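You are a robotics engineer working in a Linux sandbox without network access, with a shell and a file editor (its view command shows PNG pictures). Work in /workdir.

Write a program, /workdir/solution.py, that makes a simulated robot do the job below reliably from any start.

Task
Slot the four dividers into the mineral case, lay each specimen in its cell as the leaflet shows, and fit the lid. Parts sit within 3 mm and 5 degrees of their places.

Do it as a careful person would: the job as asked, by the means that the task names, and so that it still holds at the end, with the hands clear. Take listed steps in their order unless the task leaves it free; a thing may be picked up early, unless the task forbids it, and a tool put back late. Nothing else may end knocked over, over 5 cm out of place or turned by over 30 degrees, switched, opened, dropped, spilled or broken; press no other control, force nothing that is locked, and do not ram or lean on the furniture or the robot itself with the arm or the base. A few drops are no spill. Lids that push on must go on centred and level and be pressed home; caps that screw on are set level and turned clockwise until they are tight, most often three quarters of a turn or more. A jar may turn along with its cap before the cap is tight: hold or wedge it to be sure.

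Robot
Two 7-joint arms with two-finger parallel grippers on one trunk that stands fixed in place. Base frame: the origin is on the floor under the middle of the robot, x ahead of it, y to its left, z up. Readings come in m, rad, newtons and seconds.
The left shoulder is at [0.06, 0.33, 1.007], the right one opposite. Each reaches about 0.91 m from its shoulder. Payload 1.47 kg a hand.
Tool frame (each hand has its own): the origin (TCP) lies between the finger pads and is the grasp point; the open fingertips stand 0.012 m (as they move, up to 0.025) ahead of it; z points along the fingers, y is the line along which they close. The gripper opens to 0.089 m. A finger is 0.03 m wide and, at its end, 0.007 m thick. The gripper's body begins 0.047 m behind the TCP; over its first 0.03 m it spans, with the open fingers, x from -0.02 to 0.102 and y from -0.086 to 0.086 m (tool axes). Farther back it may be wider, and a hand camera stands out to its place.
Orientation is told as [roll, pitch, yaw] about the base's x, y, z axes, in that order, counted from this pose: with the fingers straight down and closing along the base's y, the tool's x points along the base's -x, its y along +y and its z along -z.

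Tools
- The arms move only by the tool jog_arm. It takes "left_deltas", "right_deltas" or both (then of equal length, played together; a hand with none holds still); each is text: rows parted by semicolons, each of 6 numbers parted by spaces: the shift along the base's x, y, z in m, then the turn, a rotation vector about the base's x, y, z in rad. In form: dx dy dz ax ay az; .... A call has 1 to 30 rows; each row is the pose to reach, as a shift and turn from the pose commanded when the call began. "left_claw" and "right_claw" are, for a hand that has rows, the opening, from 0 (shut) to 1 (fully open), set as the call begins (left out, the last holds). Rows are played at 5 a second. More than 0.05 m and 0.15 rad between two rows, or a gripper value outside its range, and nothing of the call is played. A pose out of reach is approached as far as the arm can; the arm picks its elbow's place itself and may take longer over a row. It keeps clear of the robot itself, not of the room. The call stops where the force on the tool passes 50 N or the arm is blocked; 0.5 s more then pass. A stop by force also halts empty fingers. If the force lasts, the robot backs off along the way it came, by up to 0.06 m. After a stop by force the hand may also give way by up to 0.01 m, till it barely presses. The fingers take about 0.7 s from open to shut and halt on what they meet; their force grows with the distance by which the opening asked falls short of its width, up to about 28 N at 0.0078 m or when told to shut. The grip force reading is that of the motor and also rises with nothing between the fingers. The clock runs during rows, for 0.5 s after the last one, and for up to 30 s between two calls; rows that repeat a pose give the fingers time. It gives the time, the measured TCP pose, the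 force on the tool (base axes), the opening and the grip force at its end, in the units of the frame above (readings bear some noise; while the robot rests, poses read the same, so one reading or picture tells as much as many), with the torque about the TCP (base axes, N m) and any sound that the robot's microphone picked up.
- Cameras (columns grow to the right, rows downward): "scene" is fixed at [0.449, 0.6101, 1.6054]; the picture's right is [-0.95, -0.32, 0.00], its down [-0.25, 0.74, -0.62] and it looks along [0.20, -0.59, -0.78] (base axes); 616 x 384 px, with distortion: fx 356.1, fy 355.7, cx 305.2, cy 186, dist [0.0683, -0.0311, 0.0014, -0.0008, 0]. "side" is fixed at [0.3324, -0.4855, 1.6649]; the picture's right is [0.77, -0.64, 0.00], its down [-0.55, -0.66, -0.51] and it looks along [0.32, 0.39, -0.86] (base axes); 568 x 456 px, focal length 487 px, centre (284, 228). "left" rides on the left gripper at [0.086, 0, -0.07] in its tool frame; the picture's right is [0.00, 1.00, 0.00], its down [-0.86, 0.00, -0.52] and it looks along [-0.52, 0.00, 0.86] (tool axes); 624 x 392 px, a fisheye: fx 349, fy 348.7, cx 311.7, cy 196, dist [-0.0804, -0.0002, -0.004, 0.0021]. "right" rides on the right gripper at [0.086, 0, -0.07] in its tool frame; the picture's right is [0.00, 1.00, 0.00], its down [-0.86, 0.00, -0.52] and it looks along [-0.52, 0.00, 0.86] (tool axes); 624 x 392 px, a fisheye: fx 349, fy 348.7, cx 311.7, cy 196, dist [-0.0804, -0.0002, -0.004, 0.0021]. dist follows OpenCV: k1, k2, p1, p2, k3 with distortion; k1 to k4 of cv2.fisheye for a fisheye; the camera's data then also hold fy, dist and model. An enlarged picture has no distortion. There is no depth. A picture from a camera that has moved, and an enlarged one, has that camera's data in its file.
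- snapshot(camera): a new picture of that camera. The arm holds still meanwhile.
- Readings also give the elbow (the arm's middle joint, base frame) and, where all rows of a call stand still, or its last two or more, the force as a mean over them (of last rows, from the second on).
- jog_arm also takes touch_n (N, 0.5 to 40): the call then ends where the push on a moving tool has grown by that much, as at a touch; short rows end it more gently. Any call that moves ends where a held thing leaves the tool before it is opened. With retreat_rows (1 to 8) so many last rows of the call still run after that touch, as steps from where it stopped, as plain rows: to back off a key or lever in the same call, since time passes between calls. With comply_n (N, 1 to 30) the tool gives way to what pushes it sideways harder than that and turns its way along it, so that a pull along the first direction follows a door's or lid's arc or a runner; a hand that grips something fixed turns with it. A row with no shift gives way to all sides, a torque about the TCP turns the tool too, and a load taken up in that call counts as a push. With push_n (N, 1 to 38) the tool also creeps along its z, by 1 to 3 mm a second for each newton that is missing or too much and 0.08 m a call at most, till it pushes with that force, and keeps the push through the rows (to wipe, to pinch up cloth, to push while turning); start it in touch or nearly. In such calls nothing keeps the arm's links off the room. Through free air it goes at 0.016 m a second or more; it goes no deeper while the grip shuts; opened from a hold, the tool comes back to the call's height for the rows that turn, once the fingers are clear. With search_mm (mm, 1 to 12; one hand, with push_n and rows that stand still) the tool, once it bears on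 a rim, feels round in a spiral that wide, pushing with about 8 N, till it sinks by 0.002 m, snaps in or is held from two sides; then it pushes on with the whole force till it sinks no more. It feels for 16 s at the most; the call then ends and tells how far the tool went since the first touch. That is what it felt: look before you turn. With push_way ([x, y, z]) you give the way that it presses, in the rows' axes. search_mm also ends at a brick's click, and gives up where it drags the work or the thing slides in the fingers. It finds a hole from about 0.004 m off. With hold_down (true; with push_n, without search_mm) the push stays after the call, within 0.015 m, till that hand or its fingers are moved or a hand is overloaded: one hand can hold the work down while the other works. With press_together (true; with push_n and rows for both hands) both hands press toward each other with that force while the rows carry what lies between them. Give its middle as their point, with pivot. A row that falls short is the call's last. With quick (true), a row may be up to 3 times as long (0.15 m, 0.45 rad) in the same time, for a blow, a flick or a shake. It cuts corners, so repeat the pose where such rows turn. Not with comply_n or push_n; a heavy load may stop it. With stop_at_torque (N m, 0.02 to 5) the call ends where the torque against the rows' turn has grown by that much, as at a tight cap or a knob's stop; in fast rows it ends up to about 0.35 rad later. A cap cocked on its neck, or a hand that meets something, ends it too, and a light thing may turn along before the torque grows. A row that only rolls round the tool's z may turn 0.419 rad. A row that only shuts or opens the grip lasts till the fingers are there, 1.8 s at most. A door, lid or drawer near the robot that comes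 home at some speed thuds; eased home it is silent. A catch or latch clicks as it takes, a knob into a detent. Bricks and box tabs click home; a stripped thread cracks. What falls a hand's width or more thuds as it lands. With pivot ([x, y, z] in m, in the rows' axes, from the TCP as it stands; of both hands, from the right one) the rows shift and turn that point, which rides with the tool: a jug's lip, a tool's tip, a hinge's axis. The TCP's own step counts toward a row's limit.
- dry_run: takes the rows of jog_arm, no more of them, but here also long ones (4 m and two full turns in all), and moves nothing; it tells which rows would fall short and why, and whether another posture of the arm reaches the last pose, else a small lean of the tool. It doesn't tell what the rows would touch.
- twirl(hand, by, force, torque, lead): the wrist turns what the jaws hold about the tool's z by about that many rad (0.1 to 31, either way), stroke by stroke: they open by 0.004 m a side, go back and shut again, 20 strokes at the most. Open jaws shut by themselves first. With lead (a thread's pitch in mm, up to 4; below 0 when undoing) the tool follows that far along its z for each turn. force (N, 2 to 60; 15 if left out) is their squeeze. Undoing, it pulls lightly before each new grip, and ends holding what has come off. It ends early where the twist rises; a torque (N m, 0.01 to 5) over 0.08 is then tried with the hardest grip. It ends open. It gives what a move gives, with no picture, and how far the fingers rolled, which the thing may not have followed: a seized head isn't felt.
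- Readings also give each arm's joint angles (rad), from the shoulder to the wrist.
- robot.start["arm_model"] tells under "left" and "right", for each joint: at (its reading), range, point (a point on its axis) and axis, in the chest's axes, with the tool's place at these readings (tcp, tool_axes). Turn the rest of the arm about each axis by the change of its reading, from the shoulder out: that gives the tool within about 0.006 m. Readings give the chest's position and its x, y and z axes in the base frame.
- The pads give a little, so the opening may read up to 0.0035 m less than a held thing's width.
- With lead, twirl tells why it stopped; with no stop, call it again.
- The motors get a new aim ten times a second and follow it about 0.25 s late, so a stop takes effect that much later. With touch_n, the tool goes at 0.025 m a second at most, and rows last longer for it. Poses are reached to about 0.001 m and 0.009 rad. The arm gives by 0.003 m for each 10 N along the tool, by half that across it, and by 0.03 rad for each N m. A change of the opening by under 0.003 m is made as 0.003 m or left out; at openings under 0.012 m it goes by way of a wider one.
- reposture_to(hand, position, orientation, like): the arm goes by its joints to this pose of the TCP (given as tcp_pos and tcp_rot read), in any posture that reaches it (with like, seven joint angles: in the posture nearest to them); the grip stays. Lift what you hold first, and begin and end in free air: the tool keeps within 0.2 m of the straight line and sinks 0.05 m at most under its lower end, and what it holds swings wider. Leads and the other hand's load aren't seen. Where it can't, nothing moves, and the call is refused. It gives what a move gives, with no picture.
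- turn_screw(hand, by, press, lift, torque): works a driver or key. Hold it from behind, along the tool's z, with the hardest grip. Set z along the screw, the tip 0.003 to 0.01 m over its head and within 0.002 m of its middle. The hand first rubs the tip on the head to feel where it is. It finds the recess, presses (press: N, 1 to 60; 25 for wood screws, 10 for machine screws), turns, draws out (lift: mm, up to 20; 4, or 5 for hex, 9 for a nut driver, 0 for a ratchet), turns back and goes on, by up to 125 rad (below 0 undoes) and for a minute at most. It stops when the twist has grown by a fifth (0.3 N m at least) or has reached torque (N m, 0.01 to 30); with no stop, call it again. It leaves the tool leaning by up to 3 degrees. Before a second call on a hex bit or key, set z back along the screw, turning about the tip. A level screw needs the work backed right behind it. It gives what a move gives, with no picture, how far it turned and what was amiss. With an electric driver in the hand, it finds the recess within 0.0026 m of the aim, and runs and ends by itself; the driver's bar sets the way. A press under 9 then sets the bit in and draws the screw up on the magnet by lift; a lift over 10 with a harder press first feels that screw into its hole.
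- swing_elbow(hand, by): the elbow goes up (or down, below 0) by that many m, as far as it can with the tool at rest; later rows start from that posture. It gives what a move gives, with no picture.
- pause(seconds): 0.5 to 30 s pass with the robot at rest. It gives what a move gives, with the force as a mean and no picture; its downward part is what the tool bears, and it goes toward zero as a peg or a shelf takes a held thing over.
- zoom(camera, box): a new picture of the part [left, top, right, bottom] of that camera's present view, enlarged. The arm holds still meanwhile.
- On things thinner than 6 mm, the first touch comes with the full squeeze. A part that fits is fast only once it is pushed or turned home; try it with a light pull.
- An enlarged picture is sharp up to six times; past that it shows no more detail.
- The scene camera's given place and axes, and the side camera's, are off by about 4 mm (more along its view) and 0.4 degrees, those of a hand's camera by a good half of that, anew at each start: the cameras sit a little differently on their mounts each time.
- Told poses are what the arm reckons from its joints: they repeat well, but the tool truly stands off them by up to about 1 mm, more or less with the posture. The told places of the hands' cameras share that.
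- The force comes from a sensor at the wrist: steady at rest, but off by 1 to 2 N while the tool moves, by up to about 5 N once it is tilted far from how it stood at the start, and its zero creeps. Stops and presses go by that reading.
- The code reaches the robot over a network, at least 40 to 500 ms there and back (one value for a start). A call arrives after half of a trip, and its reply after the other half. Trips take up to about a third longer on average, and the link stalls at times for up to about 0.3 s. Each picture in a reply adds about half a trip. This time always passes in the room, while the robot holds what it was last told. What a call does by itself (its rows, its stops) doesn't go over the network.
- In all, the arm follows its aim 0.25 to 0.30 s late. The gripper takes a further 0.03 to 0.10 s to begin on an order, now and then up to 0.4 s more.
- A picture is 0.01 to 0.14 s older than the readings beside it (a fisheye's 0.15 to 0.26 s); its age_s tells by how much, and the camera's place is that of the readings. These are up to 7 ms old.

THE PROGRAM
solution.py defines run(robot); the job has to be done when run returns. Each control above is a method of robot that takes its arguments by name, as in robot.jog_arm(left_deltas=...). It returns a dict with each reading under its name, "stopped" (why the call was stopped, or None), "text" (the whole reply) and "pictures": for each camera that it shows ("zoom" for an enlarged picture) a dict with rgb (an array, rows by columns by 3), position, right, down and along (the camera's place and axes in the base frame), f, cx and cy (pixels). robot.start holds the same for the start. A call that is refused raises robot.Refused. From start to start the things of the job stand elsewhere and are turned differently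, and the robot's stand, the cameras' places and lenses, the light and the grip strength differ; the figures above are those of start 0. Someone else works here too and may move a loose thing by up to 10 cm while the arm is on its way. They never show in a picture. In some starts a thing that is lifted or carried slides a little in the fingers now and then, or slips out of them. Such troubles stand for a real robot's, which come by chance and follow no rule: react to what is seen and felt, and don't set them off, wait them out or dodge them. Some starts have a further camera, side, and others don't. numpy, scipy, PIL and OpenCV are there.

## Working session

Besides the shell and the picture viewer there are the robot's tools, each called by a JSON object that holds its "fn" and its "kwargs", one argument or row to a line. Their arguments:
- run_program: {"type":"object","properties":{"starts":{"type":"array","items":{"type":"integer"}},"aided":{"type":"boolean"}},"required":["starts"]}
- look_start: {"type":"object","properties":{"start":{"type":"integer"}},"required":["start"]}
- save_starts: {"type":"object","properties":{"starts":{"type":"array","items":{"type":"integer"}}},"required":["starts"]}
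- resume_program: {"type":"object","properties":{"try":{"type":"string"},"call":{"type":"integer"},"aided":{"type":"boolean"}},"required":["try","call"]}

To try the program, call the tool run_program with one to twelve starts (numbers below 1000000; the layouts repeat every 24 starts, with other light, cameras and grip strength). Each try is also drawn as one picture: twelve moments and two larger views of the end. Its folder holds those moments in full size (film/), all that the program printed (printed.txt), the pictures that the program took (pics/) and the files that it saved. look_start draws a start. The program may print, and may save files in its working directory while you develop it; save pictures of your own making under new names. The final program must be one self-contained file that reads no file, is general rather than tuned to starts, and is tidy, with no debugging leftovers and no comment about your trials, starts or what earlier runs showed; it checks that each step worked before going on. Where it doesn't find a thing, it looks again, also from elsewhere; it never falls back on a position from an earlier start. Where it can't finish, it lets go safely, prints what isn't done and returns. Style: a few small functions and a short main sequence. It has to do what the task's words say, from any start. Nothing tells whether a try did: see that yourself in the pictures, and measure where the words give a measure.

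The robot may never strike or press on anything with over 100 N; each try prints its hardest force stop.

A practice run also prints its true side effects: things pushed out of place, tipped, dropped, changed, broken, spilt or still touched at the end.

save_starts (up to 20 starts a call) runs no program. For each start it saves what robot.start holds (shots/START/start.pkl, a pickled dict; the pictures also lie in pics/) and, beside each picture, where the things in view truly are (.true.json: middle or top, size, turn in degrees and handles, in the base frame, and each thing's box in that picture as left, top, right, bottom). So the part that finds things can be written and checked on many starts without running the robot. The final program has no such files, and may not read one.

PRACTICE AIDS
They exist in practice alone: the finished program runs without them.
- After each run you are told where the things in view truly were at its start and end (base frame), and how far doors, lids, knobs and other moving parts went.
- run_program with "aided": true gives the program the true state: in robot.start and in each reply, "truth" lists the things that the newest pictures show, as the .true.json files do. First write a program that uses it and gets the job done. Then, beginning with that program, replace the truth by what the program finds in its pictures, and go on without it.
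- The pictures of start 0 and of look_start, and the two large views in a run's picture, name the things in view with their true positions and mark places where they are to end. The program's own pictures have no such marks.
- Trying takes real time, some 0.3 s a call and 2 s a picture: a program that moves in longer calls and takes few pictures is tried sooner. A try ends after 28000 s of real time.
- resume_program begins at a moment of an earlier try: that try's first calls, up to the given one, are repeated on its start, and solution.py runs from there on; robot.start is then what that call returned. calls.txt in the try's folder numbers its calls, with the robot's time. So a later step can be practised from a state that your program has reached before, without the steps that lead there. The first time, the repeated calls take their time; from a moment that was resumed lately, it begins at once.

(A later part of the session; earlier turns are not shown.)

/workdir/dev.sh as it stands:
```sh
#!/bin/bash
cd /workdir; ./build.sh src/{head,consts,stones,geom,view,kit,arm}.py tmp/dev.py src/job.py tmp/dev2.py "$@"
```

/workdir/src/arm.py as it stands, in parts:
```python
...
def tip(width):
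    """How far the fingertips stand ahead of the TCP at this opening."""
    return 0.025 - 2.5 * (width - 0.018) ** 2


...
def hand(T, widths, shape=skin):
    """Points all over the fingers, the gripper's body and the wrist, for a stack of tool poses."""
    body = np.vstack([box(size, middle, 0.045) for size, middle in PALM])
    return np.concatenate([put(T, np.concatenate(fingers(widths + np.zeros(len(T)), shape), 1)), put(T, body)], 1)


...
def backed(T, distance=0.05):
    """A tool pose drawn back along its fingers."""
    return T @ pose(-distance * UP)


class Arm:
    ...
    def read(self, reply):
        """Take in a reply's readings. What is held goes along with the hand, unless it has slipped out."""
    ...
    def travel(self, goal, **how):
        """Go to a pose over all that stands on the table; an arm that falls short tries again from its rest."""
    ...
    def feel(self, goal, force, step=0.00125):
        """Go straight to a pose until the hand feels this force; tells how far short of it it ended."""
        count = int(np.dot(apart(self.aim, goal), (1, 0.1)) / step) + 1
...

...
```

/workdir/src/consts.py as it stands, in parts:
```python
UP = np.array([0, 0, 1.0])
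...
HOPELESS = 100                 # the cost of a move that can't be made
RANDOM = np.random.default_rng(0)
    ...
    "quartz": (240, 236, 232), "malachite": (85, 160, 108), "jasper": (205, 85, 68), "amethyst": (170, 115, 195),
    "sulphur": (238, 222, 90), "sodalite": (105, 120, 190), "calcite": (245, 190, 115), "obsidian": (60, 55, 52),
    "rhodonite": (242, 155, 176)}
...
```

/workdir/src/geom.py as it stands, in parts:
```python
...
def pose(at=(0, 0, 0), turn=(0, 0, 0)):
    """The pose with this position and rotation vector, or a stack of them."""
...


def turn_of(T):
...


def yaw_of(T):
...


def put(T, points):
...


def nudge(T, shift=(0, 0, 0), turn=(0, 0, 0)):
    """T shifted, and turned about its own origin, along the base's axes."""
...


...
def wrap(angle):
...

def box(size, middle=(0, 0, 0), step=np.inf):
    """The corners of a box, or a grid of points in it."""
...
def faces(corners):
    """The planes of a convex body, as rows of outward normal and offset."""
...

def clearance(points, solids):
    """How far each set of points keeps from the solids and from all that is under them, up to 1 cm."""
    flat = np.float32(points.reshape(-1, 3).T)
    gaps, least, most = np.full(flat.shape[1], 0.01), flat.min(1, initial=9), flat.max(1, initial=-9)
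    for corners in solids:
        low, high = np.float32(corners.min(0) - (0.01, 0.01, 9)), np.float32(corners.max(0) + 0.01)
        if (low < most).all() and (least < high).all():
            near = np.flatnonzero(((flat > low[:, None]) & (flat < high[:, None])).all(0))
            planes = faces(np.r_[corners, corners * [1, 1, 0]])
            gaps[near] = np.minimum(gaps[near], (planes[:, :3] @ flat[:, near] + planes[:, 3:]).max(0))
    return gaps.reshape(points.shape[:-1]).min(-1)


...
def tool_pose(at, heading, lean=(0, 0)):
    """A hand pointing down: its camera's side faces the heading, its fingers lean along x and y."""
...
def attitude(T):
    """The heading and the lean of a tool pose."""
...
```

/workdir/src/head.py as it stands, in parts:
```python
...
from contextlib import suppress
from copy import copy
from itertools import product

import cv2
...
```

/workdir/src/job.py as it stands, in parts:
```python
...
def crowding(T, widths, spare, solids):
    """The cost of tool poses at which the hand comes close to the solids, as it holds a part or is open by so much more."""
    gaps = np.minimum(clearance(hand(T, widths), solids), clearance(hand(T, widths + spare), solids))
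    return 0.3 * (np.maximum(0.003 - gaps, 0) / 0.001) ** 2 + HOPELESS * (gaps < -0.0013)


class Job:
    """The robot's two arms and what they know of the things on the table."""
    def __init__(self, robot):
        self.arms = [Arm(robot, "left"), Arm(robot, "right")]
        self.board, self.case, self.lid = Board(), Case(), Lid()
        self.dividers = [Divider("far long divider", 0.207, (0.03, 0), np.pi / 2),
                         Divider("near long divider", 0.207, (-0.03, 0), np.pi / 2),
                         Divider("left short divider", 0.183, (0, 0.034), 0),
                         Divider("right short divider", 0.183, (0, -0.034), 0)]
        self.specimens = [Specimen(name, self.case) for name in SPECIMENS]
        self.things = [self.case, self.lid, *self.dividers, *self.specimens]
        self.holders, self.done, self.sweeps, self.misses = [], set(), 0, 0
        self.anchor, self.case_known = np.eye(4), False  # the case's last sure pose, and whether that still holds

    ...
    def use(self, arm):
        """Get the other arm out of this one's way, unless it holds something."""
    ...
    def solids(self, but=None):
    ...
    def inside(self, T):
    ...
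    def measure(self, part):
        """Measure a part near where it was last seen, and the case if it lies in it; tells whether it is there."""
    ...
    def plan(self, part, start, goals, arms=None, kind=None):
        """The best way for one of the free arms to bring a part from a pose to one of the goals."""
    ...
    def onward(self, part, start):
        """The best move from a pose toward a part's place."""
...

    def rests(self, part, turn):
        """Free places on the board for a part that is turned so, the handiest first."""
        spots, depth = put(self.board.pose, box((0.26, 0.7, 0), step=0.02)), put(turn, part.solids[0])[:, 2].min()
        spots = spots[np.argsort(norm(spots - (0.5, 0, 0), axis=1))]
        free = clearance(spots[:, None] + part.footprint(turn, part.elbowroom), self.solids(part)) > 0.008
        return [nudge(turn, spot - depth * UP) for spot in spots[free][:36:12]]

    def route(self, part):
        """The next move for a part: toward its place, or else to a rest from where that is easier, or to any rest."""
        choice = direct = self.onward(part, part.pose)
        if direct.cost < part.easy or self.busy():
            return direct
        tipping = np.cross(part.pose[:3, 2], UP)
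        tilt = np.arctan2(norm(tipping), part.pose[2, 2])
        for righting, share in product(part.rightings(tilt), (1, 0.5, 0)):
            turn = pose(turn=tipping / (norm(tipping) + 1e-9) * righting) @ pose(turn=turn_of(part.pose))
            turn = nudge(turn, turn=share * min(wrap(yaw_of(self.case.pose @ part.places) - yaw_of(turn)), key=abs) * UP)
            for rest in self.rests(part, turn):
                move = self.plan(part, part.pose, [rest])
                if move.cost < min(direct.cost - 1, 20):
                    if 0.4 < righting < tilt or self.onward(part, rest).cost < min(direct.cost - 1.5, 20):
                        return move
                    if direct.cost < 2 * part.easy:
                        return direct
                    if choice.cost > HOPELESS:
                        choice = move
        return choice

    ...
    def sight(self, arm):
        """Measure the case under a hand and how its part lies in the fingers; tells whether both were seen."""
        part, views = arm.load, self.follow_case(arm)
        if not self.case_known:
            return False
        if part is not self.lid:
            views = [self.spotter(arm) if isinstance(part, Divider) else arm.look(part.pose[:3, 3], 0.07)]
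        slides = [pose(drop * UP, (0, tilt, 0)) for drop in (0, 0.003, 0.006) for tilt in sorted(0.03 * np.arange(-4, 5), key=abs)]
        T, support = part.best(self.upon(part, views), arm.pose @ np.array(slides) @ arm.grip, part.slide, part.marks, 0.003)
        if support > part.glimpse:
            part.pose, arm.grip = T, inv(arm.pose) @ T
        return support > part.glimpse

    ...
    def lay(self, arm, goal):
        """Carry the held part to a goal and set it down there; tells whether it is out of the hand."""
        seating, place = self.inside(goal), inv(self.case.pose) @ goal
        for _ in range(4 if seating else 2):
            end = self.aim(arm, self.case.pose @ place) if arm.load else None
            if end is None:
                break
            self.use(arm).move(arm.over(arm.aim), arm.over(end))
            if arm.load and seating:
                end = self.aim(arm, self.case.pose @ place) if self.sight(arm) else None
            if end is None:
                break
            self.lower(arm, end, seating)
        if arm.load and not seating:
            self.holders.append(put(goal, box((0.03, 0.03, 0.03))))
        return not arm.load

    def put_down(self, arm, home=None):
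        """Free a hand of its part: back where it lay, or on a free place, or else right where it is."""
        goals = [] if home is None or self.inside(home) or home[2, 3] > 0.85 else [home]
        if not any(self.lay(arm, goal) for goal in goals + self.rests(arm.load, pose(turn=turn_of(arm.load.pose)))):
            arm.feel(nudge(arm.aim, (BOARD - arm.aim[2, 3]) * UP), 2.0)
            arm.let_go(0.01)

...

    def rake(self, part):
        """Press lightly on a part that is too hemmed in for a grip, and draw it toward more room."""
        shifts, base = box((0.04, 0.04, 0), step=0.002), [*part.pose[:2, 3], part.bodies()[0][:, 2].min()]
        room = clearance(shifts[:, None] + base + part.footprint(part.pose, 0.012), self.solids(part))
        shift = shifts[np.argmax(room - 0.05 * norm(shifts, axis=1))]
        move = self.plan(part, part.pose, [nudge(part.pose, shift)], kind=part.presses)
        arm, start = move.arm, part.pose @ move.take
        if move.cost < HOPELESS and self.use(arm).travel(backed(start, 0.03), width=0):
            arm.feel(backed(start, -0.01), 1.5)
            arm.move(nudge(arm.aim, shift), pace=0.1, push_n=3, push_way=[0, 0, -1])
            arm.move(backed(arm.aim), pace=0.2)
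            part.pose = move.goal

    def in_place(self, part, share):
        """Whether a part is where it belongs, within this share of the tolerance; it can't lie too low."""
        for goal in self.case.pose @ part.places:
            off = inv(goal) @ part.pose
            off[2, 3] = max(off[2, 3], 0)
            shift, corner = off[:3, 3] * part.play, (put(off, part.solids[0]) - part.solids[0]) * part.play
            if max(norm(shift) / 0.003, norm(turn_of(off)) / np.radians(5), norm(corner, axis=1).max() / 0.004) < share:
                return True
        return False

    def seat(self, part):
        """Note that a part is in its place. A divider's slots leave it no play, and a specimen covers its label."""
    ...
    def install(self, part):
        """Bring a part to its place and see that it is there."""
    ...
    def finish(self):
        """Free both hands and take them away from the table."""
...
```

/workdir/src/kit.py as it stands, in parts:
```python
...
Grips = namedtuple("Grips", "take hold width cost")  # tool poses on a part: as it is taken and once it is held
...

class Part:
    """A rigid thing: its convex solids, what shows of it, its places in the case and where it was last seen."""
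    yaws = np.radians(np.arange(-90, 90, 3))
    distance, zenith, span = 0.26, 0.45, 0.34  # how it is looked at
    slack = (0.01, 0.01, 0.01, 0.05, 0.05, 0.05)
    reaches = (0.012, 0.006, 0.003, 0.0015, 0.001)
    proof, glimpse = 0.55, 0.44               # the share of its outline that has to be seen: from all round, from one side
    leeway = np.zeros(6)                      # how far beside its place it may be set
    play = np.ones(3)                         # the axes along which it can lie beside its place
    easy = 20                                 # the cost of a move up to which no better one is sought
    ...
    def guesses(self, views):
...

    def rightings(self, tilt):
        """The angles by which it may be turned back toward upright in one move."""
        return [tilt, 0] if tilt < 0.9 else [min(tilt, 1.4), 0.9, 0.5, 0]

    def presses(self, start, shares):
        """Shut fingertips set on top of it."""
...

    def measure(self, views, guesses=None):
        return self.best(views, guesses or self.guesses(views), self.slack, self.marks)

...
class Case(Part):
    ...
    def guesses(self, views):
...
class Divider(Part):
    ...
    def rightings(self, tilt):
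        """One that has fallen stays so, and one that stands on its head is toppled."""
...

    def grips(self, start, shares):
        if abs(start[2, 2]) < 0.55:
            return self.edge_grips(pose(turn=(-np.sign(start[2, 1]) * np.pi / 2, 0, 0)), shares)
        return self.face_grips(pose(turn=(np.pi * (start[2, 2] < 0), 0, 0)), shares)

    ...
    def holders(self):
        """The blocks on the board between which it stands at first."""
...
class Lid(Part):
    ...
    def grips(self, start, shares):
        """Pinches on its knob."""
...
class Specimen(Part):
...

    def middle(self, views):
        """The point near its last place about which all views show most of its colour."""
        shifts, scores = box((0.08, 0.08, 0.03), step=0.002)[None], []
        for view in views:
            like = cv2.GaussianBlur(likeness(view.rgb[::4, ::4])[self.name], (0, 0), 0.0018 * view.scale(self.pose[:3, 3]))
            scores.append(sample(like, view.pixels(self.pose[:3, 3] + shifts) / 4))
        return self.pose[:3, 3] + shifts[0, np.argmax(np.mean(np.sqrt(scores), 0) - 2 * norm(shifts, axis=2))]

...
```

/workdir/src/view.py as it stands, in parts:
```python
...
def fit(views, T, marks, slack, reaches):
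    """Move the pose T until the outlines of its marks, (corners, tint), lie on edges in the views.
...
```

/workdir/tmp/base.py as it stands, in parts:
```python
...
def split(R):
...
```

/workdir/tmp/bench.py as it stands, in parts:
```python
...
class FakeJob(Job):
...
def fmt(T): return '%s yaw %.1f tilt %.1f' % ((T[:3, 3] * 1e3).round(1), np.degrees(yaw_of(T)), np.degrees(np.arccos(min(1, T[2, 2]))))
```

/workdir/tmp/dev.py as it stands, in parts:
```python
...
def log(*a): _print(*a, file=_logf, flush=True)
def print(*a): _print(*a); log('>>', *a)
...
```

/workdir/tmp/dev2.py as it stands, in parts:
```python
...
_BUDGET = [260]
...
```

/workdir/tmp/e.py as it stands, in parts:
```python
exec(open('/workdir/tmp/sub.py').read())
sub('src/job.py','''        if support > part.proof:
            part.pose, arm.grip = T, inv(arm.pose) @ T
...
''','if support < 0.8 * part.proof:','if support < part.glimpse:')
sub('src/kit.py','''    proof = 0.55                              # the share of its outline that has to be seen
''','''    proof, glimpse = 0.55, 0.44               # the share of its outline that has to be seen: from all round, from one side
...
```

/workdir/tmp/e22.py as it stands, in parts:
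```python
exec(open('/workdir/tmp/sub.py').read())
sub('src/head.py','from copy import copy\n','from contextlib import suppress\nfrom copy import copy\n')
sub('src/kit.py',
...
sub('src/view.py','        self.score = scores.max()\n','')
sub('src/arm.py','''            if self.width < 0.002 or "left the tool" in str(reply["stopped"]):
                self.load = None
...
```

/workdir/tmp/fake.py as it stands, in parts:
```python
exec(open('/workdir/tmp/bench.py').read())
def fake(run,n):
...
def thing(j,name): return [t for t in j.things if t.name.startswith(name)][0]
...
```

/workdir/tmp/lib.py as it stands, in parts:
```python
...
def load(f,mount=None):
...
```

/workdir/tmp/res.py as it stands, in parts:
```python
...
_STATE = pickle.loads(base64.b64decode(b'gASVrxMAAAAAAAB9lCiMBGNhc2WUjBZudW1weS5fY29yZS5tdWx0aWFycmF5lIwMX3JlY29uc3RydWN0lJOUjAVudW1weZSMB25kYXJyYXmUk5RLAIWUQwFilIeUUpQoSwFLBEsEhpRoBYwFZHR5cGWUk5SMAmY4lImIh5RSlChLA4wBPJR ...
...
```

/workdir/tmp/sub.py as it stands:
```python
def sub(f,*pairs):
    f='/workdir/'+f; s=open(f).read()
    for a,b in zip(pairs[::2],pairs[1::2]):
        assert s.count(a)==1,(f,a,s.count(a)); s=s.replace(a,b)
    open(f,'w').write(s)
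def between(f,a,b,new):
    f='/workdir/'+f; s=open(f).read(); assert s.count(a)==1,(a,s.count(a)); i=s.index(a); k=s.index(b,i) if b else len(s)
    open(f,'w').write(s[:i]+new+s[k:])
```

```bash
cd /workdir && python3 - <<'E'
exec(open('/workdir/tmp/sub.py').read())
sub('src/geom.py',
'''def clearance(points, solids):
    """How far each set of points keeps from the solids and from all that is under them, up to 1 cm."""
    flat = np.float32(points.reshape(-1, 3).T)
    gaps, least, most = np.full(flat.shape[1], 0.01), flat.min(1, initial=9), flat.max(1, initial=-9)
    for corners in solids:
        low, high = np.float32(corners.min(0) - (0.01, 0.01, 9)), np.float32(corners.max(0) + 0.01)
''','''def clearance(points, solids, ample=0.01):
    """How far each set of points keeps from the solids and from all that is under them, up to what is ample."""
    flat = np.float32(points.reshape(-1, 3).T)
    gaps, least, most = np.full(flat.shape[1], ample), flat.min(1, initial=9), flat.max(1, initial=-9)
    for corners in solids:
        low, high = np.float32(corners.min(0) - (ample, ample, 9)), np.float32(corners.max(0) + ample)
''')
sub('src/head.py','from copy import copy\n','from copy import copy\nfrom functools import partial\n')
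between('src/kit.py','    def rightings(self, tilt):\n        """The angles','    def measure(self, views, guesses=None):\n        return self.best(views, guesses or self.guesses(views), self.slack, self.marks)','''    def stances(self, up):
        """The directions in it that may point up when it is next set down, given the one that does now."""
        return [UP, up]

    def handles(self):
        """The pieces on which it can be pressed to draw it along."""
        return self.solids[-1:]

    def best(self, views, guesses, slack, marks):
        """The pose that explains the views best, and how well; the first guess is the likeliest."""
        fits = [fit(views, T, marks, slack, reaches) for T in guesses for reaches in (self.reaches, self.reaches[2:])]
        return fits[np.argmax([support + 0.05 * (index == 0) for index, (_, support) in enumerate(fits)])]

''')
sub('src/kit.py','''class Part:
''','''def presses(point, start, shares):
    """Tool poses on a part at which the lowest edge of the shut fingertips lies on a point."""
    heading, x, y, *aside = between(shares, (-3.3, 3.3), *[(-0.6, 0.6)] * 2, *[(-0.006, 0.006)] * 2)
    T = tool_pose(point + np.c_[(*aside, 0 * x)], heading, np.c_[x, y])
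    holds = inv(start) @ T @ pose(np.tanh(10 * T[:, 2, :3]) * (0.015, 0.007, tip(0)))
    return Grips(holds, holds, 0 * x, 20 * (x ** 2 + y ** 2) + 200 * norm(aside, axis=0))


class Part:
''')
between('src/kit.py','    def rightings(self, tilt):\n        """One that','    def grips(self, start, shares):\n        if abs','''    def stances(self, up):
        """One that has fallen stays so, and one that stands on its head is toppled."""
        flat = np.sign(up) * (0, 1, 0)
        return [UP if up[2] > 0.55 else flat if up[2] > -0.55 else 0.5 * flat - 0.8 * UP]

    def handles(self):
        return [box((0.03, 0.004, 0.024), (side * 0.07, 0, 0)) for side in (-1, 1)]

''')
sub('src/kit.py','''    def middle(self, views):
''','''    def stances(self, up):
        """Upright, or so near it that it falls upright, or on a firm face on the way there, or else as it lies."""
        ups = -faces(self.solids[0])[:, :3]
        rocked = -(put(pose(turn=box((0.28, 0.28, 0.28), step=0.14)), ups) @ self.solids[0].T).min(2)
        firm = [face for face in ups[rocked.argmin(0) == len(rocked) // 2] if up[2] + 0.1 < face[2] < 0.9]
        near = [(0.9 * UP + 0.43 * up * (1, 1, 0) / norm(up[:2]))] if up[2] < 0.6 else []
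        return [stance for stance in [UP, *near, *sorted(firm, key=lambda face: -face[2]), up] if stance @ up > 0.05]

    def middle(self, views):
''')
sub('src/job.py',
'''    gaps = np.minimum(clearance(hand(T, widths), solids), clearance(hand(T, widths + spare), solids))
''','''    shut = backed(T, tip(widths) - tip(widths + spare))
    gaps = np.minimum(clearance(hand(shut, widths), solids), clearance(hand(T, widths + spare), solids))
''',
"arm.grip, part.slide, part.marks, 0.003)","arm.grip, part.slide, part.marks)",
'''        if arm.load and not seating:
            self.holders.append(put(goal, box((0.03, 0.03, 0.03))))
''','',
'''    def rests(self, part, turn):
        """Free places on the board for a part that is turned so, the handiest first."""''','''    def rests(self, part, turn, near):
        """A few free places on the board for a part that is turned so, near a point."""''',
"spots - (0.5, 0, 0), axis=1)","spots - near, axis=1)",
"spots[free][:36:12]","spots[free][RANDOM.integers(4):36:12]",
"self.rests(arm.load, pose(turn=turn_of(arm.load.pose)))","self.rests(arm.load, pose(turn=turn_of(arm.load.pose)), arm.pose[:3, 3] - (0.1, 0, 0))",
)
sub('src/arm.py',"return T @ pose(-distance * UP)","return T @ pose(np.multiply.outer(distance, -UP))")
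between('src/job.py','        tipping = np.cross','        return choice','''        turned, up = pose(turn=turn_of(part.pose)), part.pose[2, :3]
        for stance, share in product(part.stances(up), (1, 0.5, 0)):
            turn = nudge(turned, turn=Rotation.align_vectors(UP, put(turned, stance))[0].as_rotvec())
            turn = nudge(turn, turn=share * min(wrap(yaw_of(self.case.pose @ part.places) - yaw_of(turn)), key=abs) * UP)
            for rest in self.rests(part, turn, (0.5, 0, 0)):
                move = self.plan(part, part.pose, [rest])
                if move.cost < min(direct.cost - 1, 20):
                    if up[2] + 0.1 < stance[2] < 1 or self.onward(part, rest).cost < min(direct.cost - 1.5, 20):
                        return move
                    if direct.cost < 2 * part.easy:
                        return direct
                    if choice.cost > HOPELESS:
                        choice = move
''')
between('src/job.py','    def rake(self','    def in_place','''    def tow(self, part, handle):
        """The best straight way to draw a piece of a part into more room and easier reach: its worth, top and shift."""
        shifts, middle, low = box((0.1, 0.1, 0), step=0.003), handle.mean(0), handle[:, 2].min() + 0.003
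        ways = np.r_[middle[:2], low] + np.multiply.outer(np.linspace(0, 1, 15), shifts)
        room = clearance(ways[..., None, :], [solid for solid in self.solids(part) if solid[:, 2].max() > low], 0.035)
        worth = room[-1] - 0.15 * norm(ways[-1] - (0.6, 0, low), axis=1) - (room < room[0] - 0.002).any(0)
        return worth.max() + RANDOM.normal(0, 0.005), np.r_[middle[:2], handle[:, 2].max()], shifts[worth.argmax()]

    def rake(self, part):
        """Press lightly on a part that can't be gripped where it lies, and draw it along."""
        _, top, shift = max(self.tow(part, put(part.pose, handle)) for handle in part.handles())
        move = self.plan(part, part.pose, [nudge(part.pose, shift)], kind=partial(presses, top))
        arm, start = move.arm, part.pose @ move.take
        if move.cost < HOPELESS and self.use(arm).travel(nudge(start, 0.02 * UP), width=0):
            arm.feel(nudge(start, -0.025 * UP), 1.5)
            arm.move(nudge(arm.aim, shift), pace=0.1, push_n=3, push_way=[0, 0, -1])
            arm.move(nudge(arm.aim, 0.05 * UP), pace=0.2)
            part.pose = move.goal

''')
E
cat > tmp/t1.py <<'E'
exec(open('/workdir/tmp/fake.py').read())
for run,n,name in (('024_start34',-3,'right short'),('024_start30',75,'left short'),('024_start64',-3,'left short'),('024_start31',-3,'calcite'),('024_start33',-3,'sodalite')):
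    j=fake(run,n); p=thing(j,name); print(run,fmt(p.pose))
    for k in range(3):
        t=time.time(); m=j.route(p); print('  route %.1f %s %s'%(m.cost,m.arm.side,fmt(m.goal)),attitude(p.pose@m.take).round(2),attitude(m.goal@m.hold).round(2),'%.0fs'%(time.time()-t))
        if m.cost<25:
            if m.goal[2,3]>0.85 or j.inside(m.goal): break
            p.pose=m.goal
        else:
            _,top,shift=max(j.tow(p,put(p.pose,h)) for h in p.handles()); m=j.plan(p,p.pose,[nudge(p.pose,shift)],kind=partial(presses,top))
            print('  rake',top.round(3),shift.round(3),m.cost,attitude(p.pose@m.take).round(2),(p.pose@m.take)[:3,3].round(3)); p.pose=m.goal
E
python3 tmp/t1.py
```

```text
024_start34 [ 748.5 -267.5  750.6] yaw -90.1 tilt 90.6
  route 19.5 right [ 555.1 -145.1  752.6] yaw -0.2 tilt 90.0 [-1.57  0.    0.19] [-0.   -0.19  0.  ] 12s
  route 3.6 left [635.1   0.  870. ] yaw 0.0 tilt 45.0 [-0. -0. -0.] [-0.   -0.   -0.79] 3s
024_start30 [ 850.5 -213.1  745.6] yaw -91.1 tilt 78.3
  route 1119.0 right [636.6   0.  870. ] yaw 180.0 tilt 45.0 [ 1.54 -0.11 -0.  ] [-0.    0.01  0.79] 1s
  rake [ 0.852 -0.143  0.749] [0.009 0.05  0.   ] 9.925542045321059 [0.34 0.52 0.2 ] [ 0.846 -0.142  0.778]
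  route 1128.8 right [636.6   0.  870. ] yaw 180.0 tilt 45.0 [-1.62 -0.1   0.39] [2.97 0.44 0.74] 1s
  rake [ 0.861 -0.093  0.749] [0.   0.05 0.  ] 10.896411997536216 [0.18 0.6  0.19] [ 0.854 -0.092  0.778]
  route 1129.4 right [636.6   0.  870. ] yaw 180.0 tilt 45.0 [ 1.52 -0.1   0.39] [-0.17  0.44  0.74] 1s
  rake [ 0.861 -0.043  0.749] [0.    0.038 0.   ] 14.409574076955773 [0.48 0.6  0.42] [ 0.85  -0.047  0.778]
024_start64 [ 819.5 -323.8  774.2] yaw -71.0 tilt 80.9
  route 1058.0 right [682.2   0.  870. ] yaw 180.0 tilt 45.0 [ 2.12 -0.11  0.04] [ 0.06 -0.17  0.78] 1s
  rake [ 0.785 -0.265  0.799] [-0.05  -0.026  0.   ] 1.0472862028452428 [0.32 0.17 0.03] [ 0.794 -0.264  0.825]
  route 7.8 right [602.2   5.9 750.6] yaw -0.0 tilt 90.0 [ 2.13 -0.13  0.  ] [ 3.14  0.18 -0.  ] 6s
  route 3.6 left [682.2   0.  870. ] yaw 0.0 tilt 45.0 [-0.    0.01 -0.  ] [ 0.    0.01 -0.79] 4s
024_start31 [621.7 -99.3 765.9] yaw -131.7 tilt 170.2
  route 1162.4 right [ 620.  -112.4  767. ] yaw 0.1 tilt 0.0 [0.77 0.58 0.94] [3.05 1.84 0.28] 73s
  rake [ 0.622 -0.099  0.778] [-0.006 -0.009  0.   ] 0.39547621183824616 [-1.67 -0.   -0.02] [ 0.622 -0.102  0.803]
  route 6.1 left [553.1 222.9 758.5] yaw 0.1 tilt 170.2 [-0.69  0.01 -0.01] [1.61 0.01 0.01] 75s
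  route 0.4 right [ 553.7 -217.1  758.6] yaw 0.1 tilt 170.2 [0.31 0.13 0.08] [0.31 0.13 0.08] 54s
024_start33 [ 567.1 -129.7  758.3] yaw 55.7 tilt 168.6
  route 11.2 right [ 572.9 -128.2  761. ] yaw -0.3 tilt 115.6 [-1.01  0.79 -0.74] [-0.24 -0.14 -0.48] 3s
  route 2.9 right [ 573.  -108.2  765.4] yaw -0.3 tilt 86.7 [-0.95  0.38 -0.77] [ 0.35 -0.33  0.03] 6s
  route 6.6 left [ 573.  -108.2  759. ] yaw -0.3 tilt 0.0 [-1.87  0.4   0.5 ] [-1.74 -0.15 -0.89] 12s
```

```bash
cd /workdir && cat > tmp/t2.py <<'E'
exec(open('/workdir/tmp/bench.py').read())
j=FakeJob()
for rock in (0.14,0.1,0.08,0.06):
  dead=0; n=0; steps=[]; line=''
  for s in j.specimens:
    ups=-faces(s.solids[0])[:,:3]
    def firm(r): 
        rocked=-(put(pose(turn=box((2*r,)*3,step=r*1.01)),ups)@s.solids[0].T).min(2); return ups[rocked.argmin(0)==len(rocked)//2]
    F=firm(rock); line+=' %s:'%s.name[:3]
    for up in firm(0.04):
        if up[2]>0.9: continue
        n+=1; k=0; u=up
        while u[2]<np.cos(0.45+1.4) and k<9:
            c=[f for f in F if f[2]>u[2]+0.1 and f@u>np.cos(1.4)]
            if not c: dead+=1; line+=' %.0f'%np.degrees(np.arccos(up[2])); break
            u=max(c,key=lambda f:f[2]); k+=1
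        steps.append(k)
  print(rock,n,'dead',dead,np.bincount(steps),line)
E
python3 tmp/t2.py; grep -n "look.*meas\|^MEASURE left short" runs/024_start30/log.txt | grep -B1 "MEASURE left short" | head -12 | cut -c1-120
```

```text
0.14 179 dead 3 [122  48   9]  jas: mal: qua: sod: 116 sul: ame: rho: obs: cal: 171 168
0.1 179 dead 0 [119  54   6]  jas: mal: qua: sod: sul: ame: rho: obs: cal:
0.08 179 dead 0 [119  55   5]  jas: mal: qua: sod: sul: ame: rho: obs: cal:
0.06 179 dead 0 [119  58   2]  jas: mal: qua: sod: sul: ame: rho: obs: cal:
224:   c161 look 56 meas_leftshor
227:MEASURE left short divider True [ 810.  -209.6  760.6] yaw -89.9 tilt 0.2 TRUE [0.81, -0.21, 0.76] yaw 0.0 tilt 0  (
--
249:   c178 look 60 meas_leftshor
252:MEASURE left short divider True [ 824.5 -213.4  752.9] yaw -90.2 tilt 78.0 TRUE [0.825, -0.214, 0.754] yaw 0.0 tilt 
--
265:   c191 look 63 meas_leftshor
268:MEASURE left short divider True [ 828.2 -213.2  750.7] yaw -90.1 tilt 90.2 TRUE [0.828, -0.214, 0.75] yaw 0.0 tilt 9
--
281:   c204 look 66 meas_leftshor
284:MEASURE left short divider True [ 846.4 -213.1  746.8] yaw -90.2 tilt 68.9 TRUE [0.847, -0.214, 0.747] yaw 0.0 tilt 
--
```

```bash
cd /workdir && python3 - <<'E'
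exec(open('/workdir/tmp/sub.py').read())
sub('src/kit.py',"box((0.28, 0.28, 0.28), step=0.14)","box((0.18, 0.18, 0.18), step=0.1)")
E
head -5 runs/024_start30/calls.txt | cut -c1-200; for a in "30 ^CARRY.left.short" "34 ^CARRY.right.short" "64 ^CARRY.left.short" "31 ^DROP.calcite" "33 ^DROP.sodalite" "32 ^ROUTE.far"; do set -- $a; echo $1; grep -m1 -B1 -A4 "$2" runs/024_start$1/log.txt | cut -c1-90; done
cat > tmp/mkres.py <<'E'
"""mkres.py RUN:CALL ...: writes tmp/res.py with the job states of those runs at those calls"""
import sys,re,glob,pickle,base64
S={}
for a in sys.argv[1:]:
    run,call=a.split(':'); call=int(call); txt=open(f'/workdir/runs/{run}/log.txt').read()
    looks=[int(m[2]) for m in re.finditer(r'c(\d+) look (\d+)',txt) if int(m[1])<=call]
    f=[s for s in sorted(glob.glob(f'/workdir/runs/{run}/state_*.pk')) if int(s[-7:-3])<=max(looks)][-1]
    st=pickle.load(open(f,'rb')); st.pop('truth')
    t=[float(m[2]) for m in re.finditer(r'c(\d+) t(\d+) ',txt) if int(m[1])<=call][-1]
    print(f,t,st['seated']); S[t]=st
open('/workdir/tmp/res.py','w').write('''
import base64
_STATES = pickle.loads(base64.b64decode(%r))
class _Robot:
    def __init__(self, robot):
        self._r = robot; self.start = dict(robot.start)
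        for k, v in robot.pause(seconds=0.5).items(): self.start[k] = v
        self.start['pictures'] = {s: robot.snapshot(camera=s)['pictures'][s] for s in ('left', 'right')}
    def __getattr__(self, k): return getattr(self._r, k)
def resumed(robot):
    job = Job(_Robot(robot)); _STATE = _STATES[min(_STATES, key=lambda t: abs(t - job.arms[0].robot.start['time_s']))]
    for t in job.things + [job.board]: t.pose = _STATE[t.name]
    for a, m in zip(job.arms, _STATE['mounts']): a.mount = m
    job.holders = _STATE['holders'][:8]; job.case_known = True; job.anchor = job.case.pose
    for t in job.things:
        if t.name in _STATE['seated']: job.seat(t)
    return job
'''%base64.b64encode(pickle.dumps(S)))
E
```

```text
1 6.7 s jog_arm
2 8.0 s jog_arm
3 14.7 s jog_arm
4 19.1 s jog_arm
5 19.2 s zoom
30
   c171 t572 r 2 [ 0.7356 -0.0601  0.8384] [0.9  0.26 0.16] err [-0.4  0.7 -0.1] [-4.  4. 
CARRY left short divider off [-127.8  289.     0. ] mm [ 8.   7.2 86.7] deg (1s)
   c172 t580 r 27 [ 0.7344 -0.214   0.911 ] [2.65 0.18 0.26] err [ 0.4  0.  -0.2] [3. 1. 0
   c173 look 58 meas_leftshor
   c175 t588 r 34 [ 0.7932 -0.1503  0.9199] [ 0.63  0.33 -0.13] err [ 0.1 -0.1  0.1] [-2. 
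   c176 look 59 meas_leftshor
34
   c254 t813 r 25 [ 0.6698 -0.0292  0.8353] [-0.    0.14 -0.  ] err [  93.6 -228.2    0.6]
CARRY right short divider off [-92.1 225.2   0. ] mm [ 1.5  0.9 86.5] deg (1s)
   c255 t817 r 12 [ 0.7301 -0.1972  0.9132] [ 1.93  0.11 -0.08] err [ 0.3 -0.3  0.8] [-1. 
   c256 look 85 meas_rightsho
   c257 t824 r 30 [ 0.7846 -0.2618  0.9264] [-0.11  0.18  0.01] err [0.2 0.2 0.2] [ 1. -6.
   c258 look 86 meas_rightsho
64
   c134 t429 r 2 [ 0.8035 -0.2956  0.8415] [-1.13  0.33 -0.12] err [-0.2 -0.5 -0.7] [-0.  
CARRY left short divider off [  85.6 -187.5    0. ] mm [ 10.7 -10.7 -63.2] deg (1s)
   c135 t436 r 24 [ 0.7508 -0.3213  0.9143] [-2.57  0.13 -0.02] err [ 0.3  0.2 -0. ] [-4. 
   c136 look 45 meas_leftshor
   c138 t444 r 36 [ 0.815  -0.3343  0.9258] [-0.19  0.29  0.17] err [ 0.1 -0.3  0.5] [ 0. 
   c139 look 46 meas_leftshor
31
   c586 t1902 r 41 [ 0.6217 -0.1405  0.8342] [ 0.37 -0.05 -0.13] err [0.1 0.2 0.3] [ 0. -0
DROP calcite 0.8889766911140218 [ 624.9 -142.4  813.9] yaw -19.7 tilt 0.2
   c587 t1904 r 2 [ 0.6218 -0.1404  0.8343] [ 0.37 -0.05 -0.13] err [0.  0.  0.1] [ 0. -0.
   c588 t1905 r 2 [ 0.6168 -0.116   0.8362] [ 0.37 -0.05 -0.13] err [-0.2  0.4  0.6] [ 0. 
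   c589 t1906 r 2 [ 0.6168 -0.1159  0.8363] [ 0.37 -0.05 -0.13] err [-0.1 -0.1  0.4] [ 0. 
CARRY calcite off [ 0.5 -5.1 -0. ] mm [  0.2  -0.2 -19.5] deg (2s)
33
   c398 t1240 l 11 [0.6476 0.0752 0.8354] [-0.61  0.    0.04] err [ 0.8  0.3 -0.1] [ 2.  2
DROP sodalite 0.7940113193615186 [651.1  75.4 813.4] yaw -0.4 tilt 0.2
   c399 t1241 l 2 [0.6478 0.0753 0.8354] [-0.61  0.    0.04] err [-0.6 -0.3 -0.2] [ 2.  1.
   c400 t1242 l 2 [0.6594 0.0972 0.8374] [-0.61  0.    0.04] err [ 0.6 -0.2  0.2] [2. 2. 3
   c401 t1243 l 2 [0.6595 0.0972 0.8375] [-0.61  0.    0.04] err [ 0.4 -0.4  0.2] [2. 1. 0
CARRY sodalite off [-12.8 -25.8  -0. ] mm [0.2 0.1 0.3] deg (2s)
32
MEASURE far long divider True [588.8 269.5 759.4] yaw -90.0 tilt 0.6 TRUE [0.59, 0.27, 0.7
ROUTE far long divider left seat cost 0.6 w 4.0+15.7 take [-1.57 -0.01 -0.19] hold [-1.57 
SHIFT far long divider [-0.006 -0.008  0.032]
   c48 t172 l 20 [0.5827 0.2772 0.8274] [-1.54 -0.   -0.19] err [-0.1  0.1  0.1] [ 2. -0. 
   c49 look 20 take_farlongd
  refine far long divider [584.9 261.5 759.3] yaw -90.0 tilt 0.6 support 0.53 d [ 2.2  0. 
```

```bash
cd /workdir && for a in "31 ^DROP.calcite" "33 ^DROP.sodalite" "64 ^DROP"; do set -- $a; awk -v p="$2" '$0~p{f=1} f' runs/024_start$1/log.txt | grep -m1 -B8 "^MEASURE" | grep "look" | tail -1; done
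cat > tmp/x1.py <<'E'

_BUDGET[0] = 330
def run(robot):
    job = resumed(robot)
    part = next(t for t in job.dividers + job.specimens + [job.lid] if t not in job.done)
    print(part.name, job.install(part))
    job.finish()
E
python3 tmp/mkres.py 024_start30:178 024_start34:256 024_start64:141 024_start31:599 024_start33:411 && ./dev.sh tmp/res.py tmp/x1.py
```

```text
   c598 look 210 meas_calcite
   c412 look 137 meas_sodalite
   c141 look 47 meas_leftshor
/workdir/runs/024_start30/state_0060.pk 594.0 ['far long divider', 'near long divider']
/workdir/runs/024_start34/state_0083.pk 817.0 ['near long divider', 'far long divider', 'left short divider']
/workdir/runs/024_start64/state_0047.pk 450.0 ['far long divider', 'near long divider']
/workdir/runs/024_start31/state_0210.pk 1960.0 ['quartz', 'amethyst', 'jasper', 'sodalite', 'obsidian', 'malachite', 'far long divider', 'rhodonite', 'left short divider', 'right short divider', 'near long divider', 'sulphur']
/workdir/runs/024_start33/state_0131.pk 1268.0 ['quartz', 'near long divider', 'jasper', 'malachite', 'far long divider', 'right short divider', 'left short divider']
```

```bash
cd /workdir && python3 tmp/mkres.py 024_start30:178 024_start34:256 024_start64:141 024_start31:599 024_start33:412 | cut -c1-60 && ./dev.sh tmp/res.py tmp/x1.py
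```

```text
/workdir/runs/024_start30/state_0060.pk 594.0 ['far long div
/workdir/runs/024_start34/state_0083.pk 817.0 ['near long di
/workdir/runs/024_start64/state_0047.pk 450.0 ['far long div
/workdir/runs/024_start31/state_0210.pk 1960.0 ['quartz', 'a
/workdir/runs/024_start33/state_0137.pk 1268.0 ['quartz', 'n
```

{"fn": "resume_program", "kwargs": {
  "try": "024_start30",
  "call": 178,
  "aided": true
}}

```text
start 30: the program ran to its end; ended at 1379 s after 206 calls; force stops 0; side effects: none; picture: runs/025_start30/film.png
truly, at the start (base frame, m): mineral case middle [0.674, 0.055, 0.767], turned -90.0 degrees; long divider middle [0.55, 0.32, 0.76], turned -90.0 degrees; short divider middle [0.77, -0.21, 0.76], turned -90.0 degrees; long divider middle [0.59, 0.32, 0.76], turned -90.0 degrees; short divider middle [0.81, -0.21, 0.76], turned -90.0 degrees; jasper specimen middle [0.674, -0.281, 0.759], turned 104.0 degrees; malachite specimen middle [0.671, -0.356, 0.753], turned 176.0 degrees; quartz specimen middle [0.765, -0.348, 0.755], turned 116.0 degrees; sodalite specimen middle [0.622, -0.354, 0.751], turned 52.0 degrees; sulphur specimen middle [0.632, -0.135, 0.759], turned -113.0 degrees; amethyst specimen middle [0.563, -0.282, 0.759], turned -102.0 degrees; rhodonite specimen middle [0.556, -0.139, 0.759], turned -138.0 degrees; obsidian specimen middle [0.701, -0.136, 0.759], turned -66.0 degrees; calcite specimen middle [0.571, -0.203, 0.759], turned -24.0 degrees; glazed case lid middle [0.73, 0.325, 0.764], turned -90.0 degrees; blue craft board middle [0.685, 0.055, 0.748], turned -90.0 degrees
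truly, at the end (base frame, m): mineral case middle [0.673, 0.055, 0.767], turned -90.0 degrees; long divider middle [0.644, 0.055, 0.768], turned -90.0 degrees; short divider middle [0.767, -0.211, 0.76], turned -90.0 degrees; long divider middle [0.704, 0.055, 0.768], turned -90.0 degrees; short divider middle [0.82, -0.071, 0.75], turned -82.0 degrees; jasper specimen middle [0.671, -0.282, 0.759], turned 104.0 degrees; malachite specimen middle [0.671, -0.356, 0.753], turned 176.0 degrees; quartz specimen middle [0.762, -0.35, 0.755], turned 123.0 degrees; sodalite specimen middle [0.622, -0.354, 0.751], turned 52.0 degrees; sulphur specimen middle [0.629, -0.136, 0.759], turned -113.0 degrees; amethyst specimen middle [0.56, -0.282, 0.759], turned -102.0 degrees; rhodonite specimen middle [0.554, -0.139, 0.759], turned -138.0 degrees; obsidian specimen middle [0.698, -0.137, 0.759], turned -67.0 degrees; calcite specimen middle [0.568, -0.203, 0.759], turned -25.0 degrees; glazed case lid middle [0.729, 0.324, 0.764], turned -90.0 degrees
left short divider False
```

{"fn": "resume_program", "kwargs": {
  "try": "024_start34",
  "call": 256,
  "aided": true
}}

```text
start 34: the program ran to its end; ended at 1049 s after 61 calls; force stops 0; side effects: none; picture: runs/026_start34/film.png
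truly, at the start (base frame, m): mineral case middle [0.674, 0.005, 0.767], turned -90.0 degrees; long divider middle [0.55, 0.27, 0.76], turned -90.0 degrees; short divider middle [0.77, -0.26, 0.76], turned -90.0 degrees; long divider middle [0.59, 0.27, 0.76], turned -90.0 degrees; short divider middle [0.81, -0.26, 0.76], turned -90.0 degrees; jasper specimen middle [0.636, -0.403, 0.751], turned 3.0 degrees; malachite specimen middle [0.647, -0.324, 0.759], turned -79.0 degrees; quartz specimen middle [0.726, -0.31, 0.759], turned -97.0 degrees; sodalite specimen middle [0.721, -0.399, 0.754], turned 131.0 degrees; sulphur specimen middle [0.691, -0.237, 0.759], turned 4.0 degrees; amethyst specimen middle [0.56, -0.403, 0.752], turned 121.0 degrees; rhodonite specimen middle [0.563, -0.26, 0.759], turned -104.0 degrees; obsidian specimen middle [0.701, -0.186, 0.759], turned -66.0 degrees; calcite specimen middle [0.632, -0.26, 0.759], turned -107.0 degrees; glazed case lid middle [0.728, 0.331, 0.764], turned -173.0 degrees; blue craft board middle [0.685, 0.005, 0.748], turned -90.0 degrees
truly, at the end (base frame, m): mineral case middle [0.673, 0.005, 0.767], turned -90.0 degrees; long divider middle [0.643, 0.005, 0.768], turned 90.0 degrees; short divider middle [0.674, -0.029, 0.768], turned 180.0 degrees; long divider middle [0.703, 0.005, 0.768], turned -90.0 degrees; short divider middle [0.673, 0.039, 0.768], turned -180.0 degrees; jasper specimen middle [0.636, -0.403, 0.751], turned 3.0 degrees; malachite specimen middle [0.644, -0.324, 0.759], turned -79.0 degrees; quartz specimen middle [0.721, -0.311, 0.759], turned -96.0 degrees; sodalite specimen middle [0.72, -0.4, 0.754], turned 134.0 degrees; sulphur specimen middle [0.689, -0.237, 0.759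], turned 4.0 degrees; amethyst specimen middle [0.559, -0.404, 0.751], turned 126.0 degrees; rhodonite specimen middle [0.561, -0.26, 0.759], turned -104.0 degrees; obsidian specimen middle [0.699, -0.186, 0.759], turned -67.0 degrees; calcite specimen middle [0.63, -0.26, 0.759], turned -107.0 degrees; glazed case lid middle [0.727, 0.331, 0.764], turned -173.0 degrees
right short divider True
```

{"fn": "resume_program", "kwargs": {
  "try": "024_start64",
  "call": 141,
  "aided": true
}}

```text
start 64: the program ran to its end; ended at 745 s after 93 calls; force stops 0; side effects: none; picture: runs/027_start64/film.png
truly, at the start (base frame, m): mineral case middle [0.725, -0.145, 0.767], turned -90.0 degrees; long divider middle [0.6, 0.12, 0.76], turned -90.0 degrees; short divider middle [0.82, -0.41, 0.76], turned -90.0 degrees; long divider middle [0.64, 0.12, 0.76], turned -90.0 degrees; short divider middle [0.86, -0.41, 0.76], turned -90.0 degrees; jasper specimen middle [0.719, -0.558, 0.751], turned -95.0 degrees; malachite specimen middle [0.614, -0.335, 0.759], turned -63.0 degrees; quartz specimen middle [0.631, -0.546, 0.755], turned -13.0 degrees; sodalite specimen middle [0.786, -0.545, 0.755], turned -99.0 degrees; sulphur specimen middle [0.679, -0.357, 0.759], turned 128.0 degrees; amethyst specimen middle [0.624, -0.48, 0.759], turned -75.0 degrees; rhodonite specimen middle [0.613, -0.41, 0.759], turned -104.0 degrees; obsidian specimen middle [0.689, -0.459, 0.759], turned -171.0 degrees; calcite specimen middle [0.749, -0.48, 0.759], turned 37.0 degrees; glazed case lid middle [0.813, 0.195, 0.764], turned 105.0 degrees; blue craft board middle [0.735, -0.145, 0.748], turned -90.0 degrees
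truly, at the end (base frame, m): mineral case middle [0.721, -0.145, 0.767], turned -91.0 degrees; long divider middle [0.691, -0.146, 0.768], turned -91.0 degrees; short divider middle [0.812, -0.411, 0.76], turned -91.0 degrees; long divider middle [0.751, -0.146, 0.768], turned -91.0 degrees; short divider middle [0.722, -0.112, 0.768], turned -1.0 degrees; jasper specimen middle [0.719, -0.558, 0.751], turned -95.0 degrees; malachite specimen middle [0.607, -0.334, 0.759], turned -63.0 degrees; quartz specimen middle [0.628, -0.545, 0.754], turned 2.0 degrees; sodalite specimen middle [0.785, -0.546, 0.756], turned -98.0 degrees; sulphur specimen middle [0.672, -0.357, 0.759], turned 128.0 degrees; amethyst specimen middle [0.616, -0.48, 0.759], turned -76.0 degrees; rhodonite specimen middle [0.606, -0.409, 0.759], turned -104.0 degrees; obsidian specimen middle [0.681, -0.459, 0.759], turned -172.0 degrees; calcite specimen middle [0.742, -0.481, 0.759], turned 37.0 degrees; glazed case lid middle [0.812, 0.194, 0.764], turned 104.0 degrees
left short divider True
```

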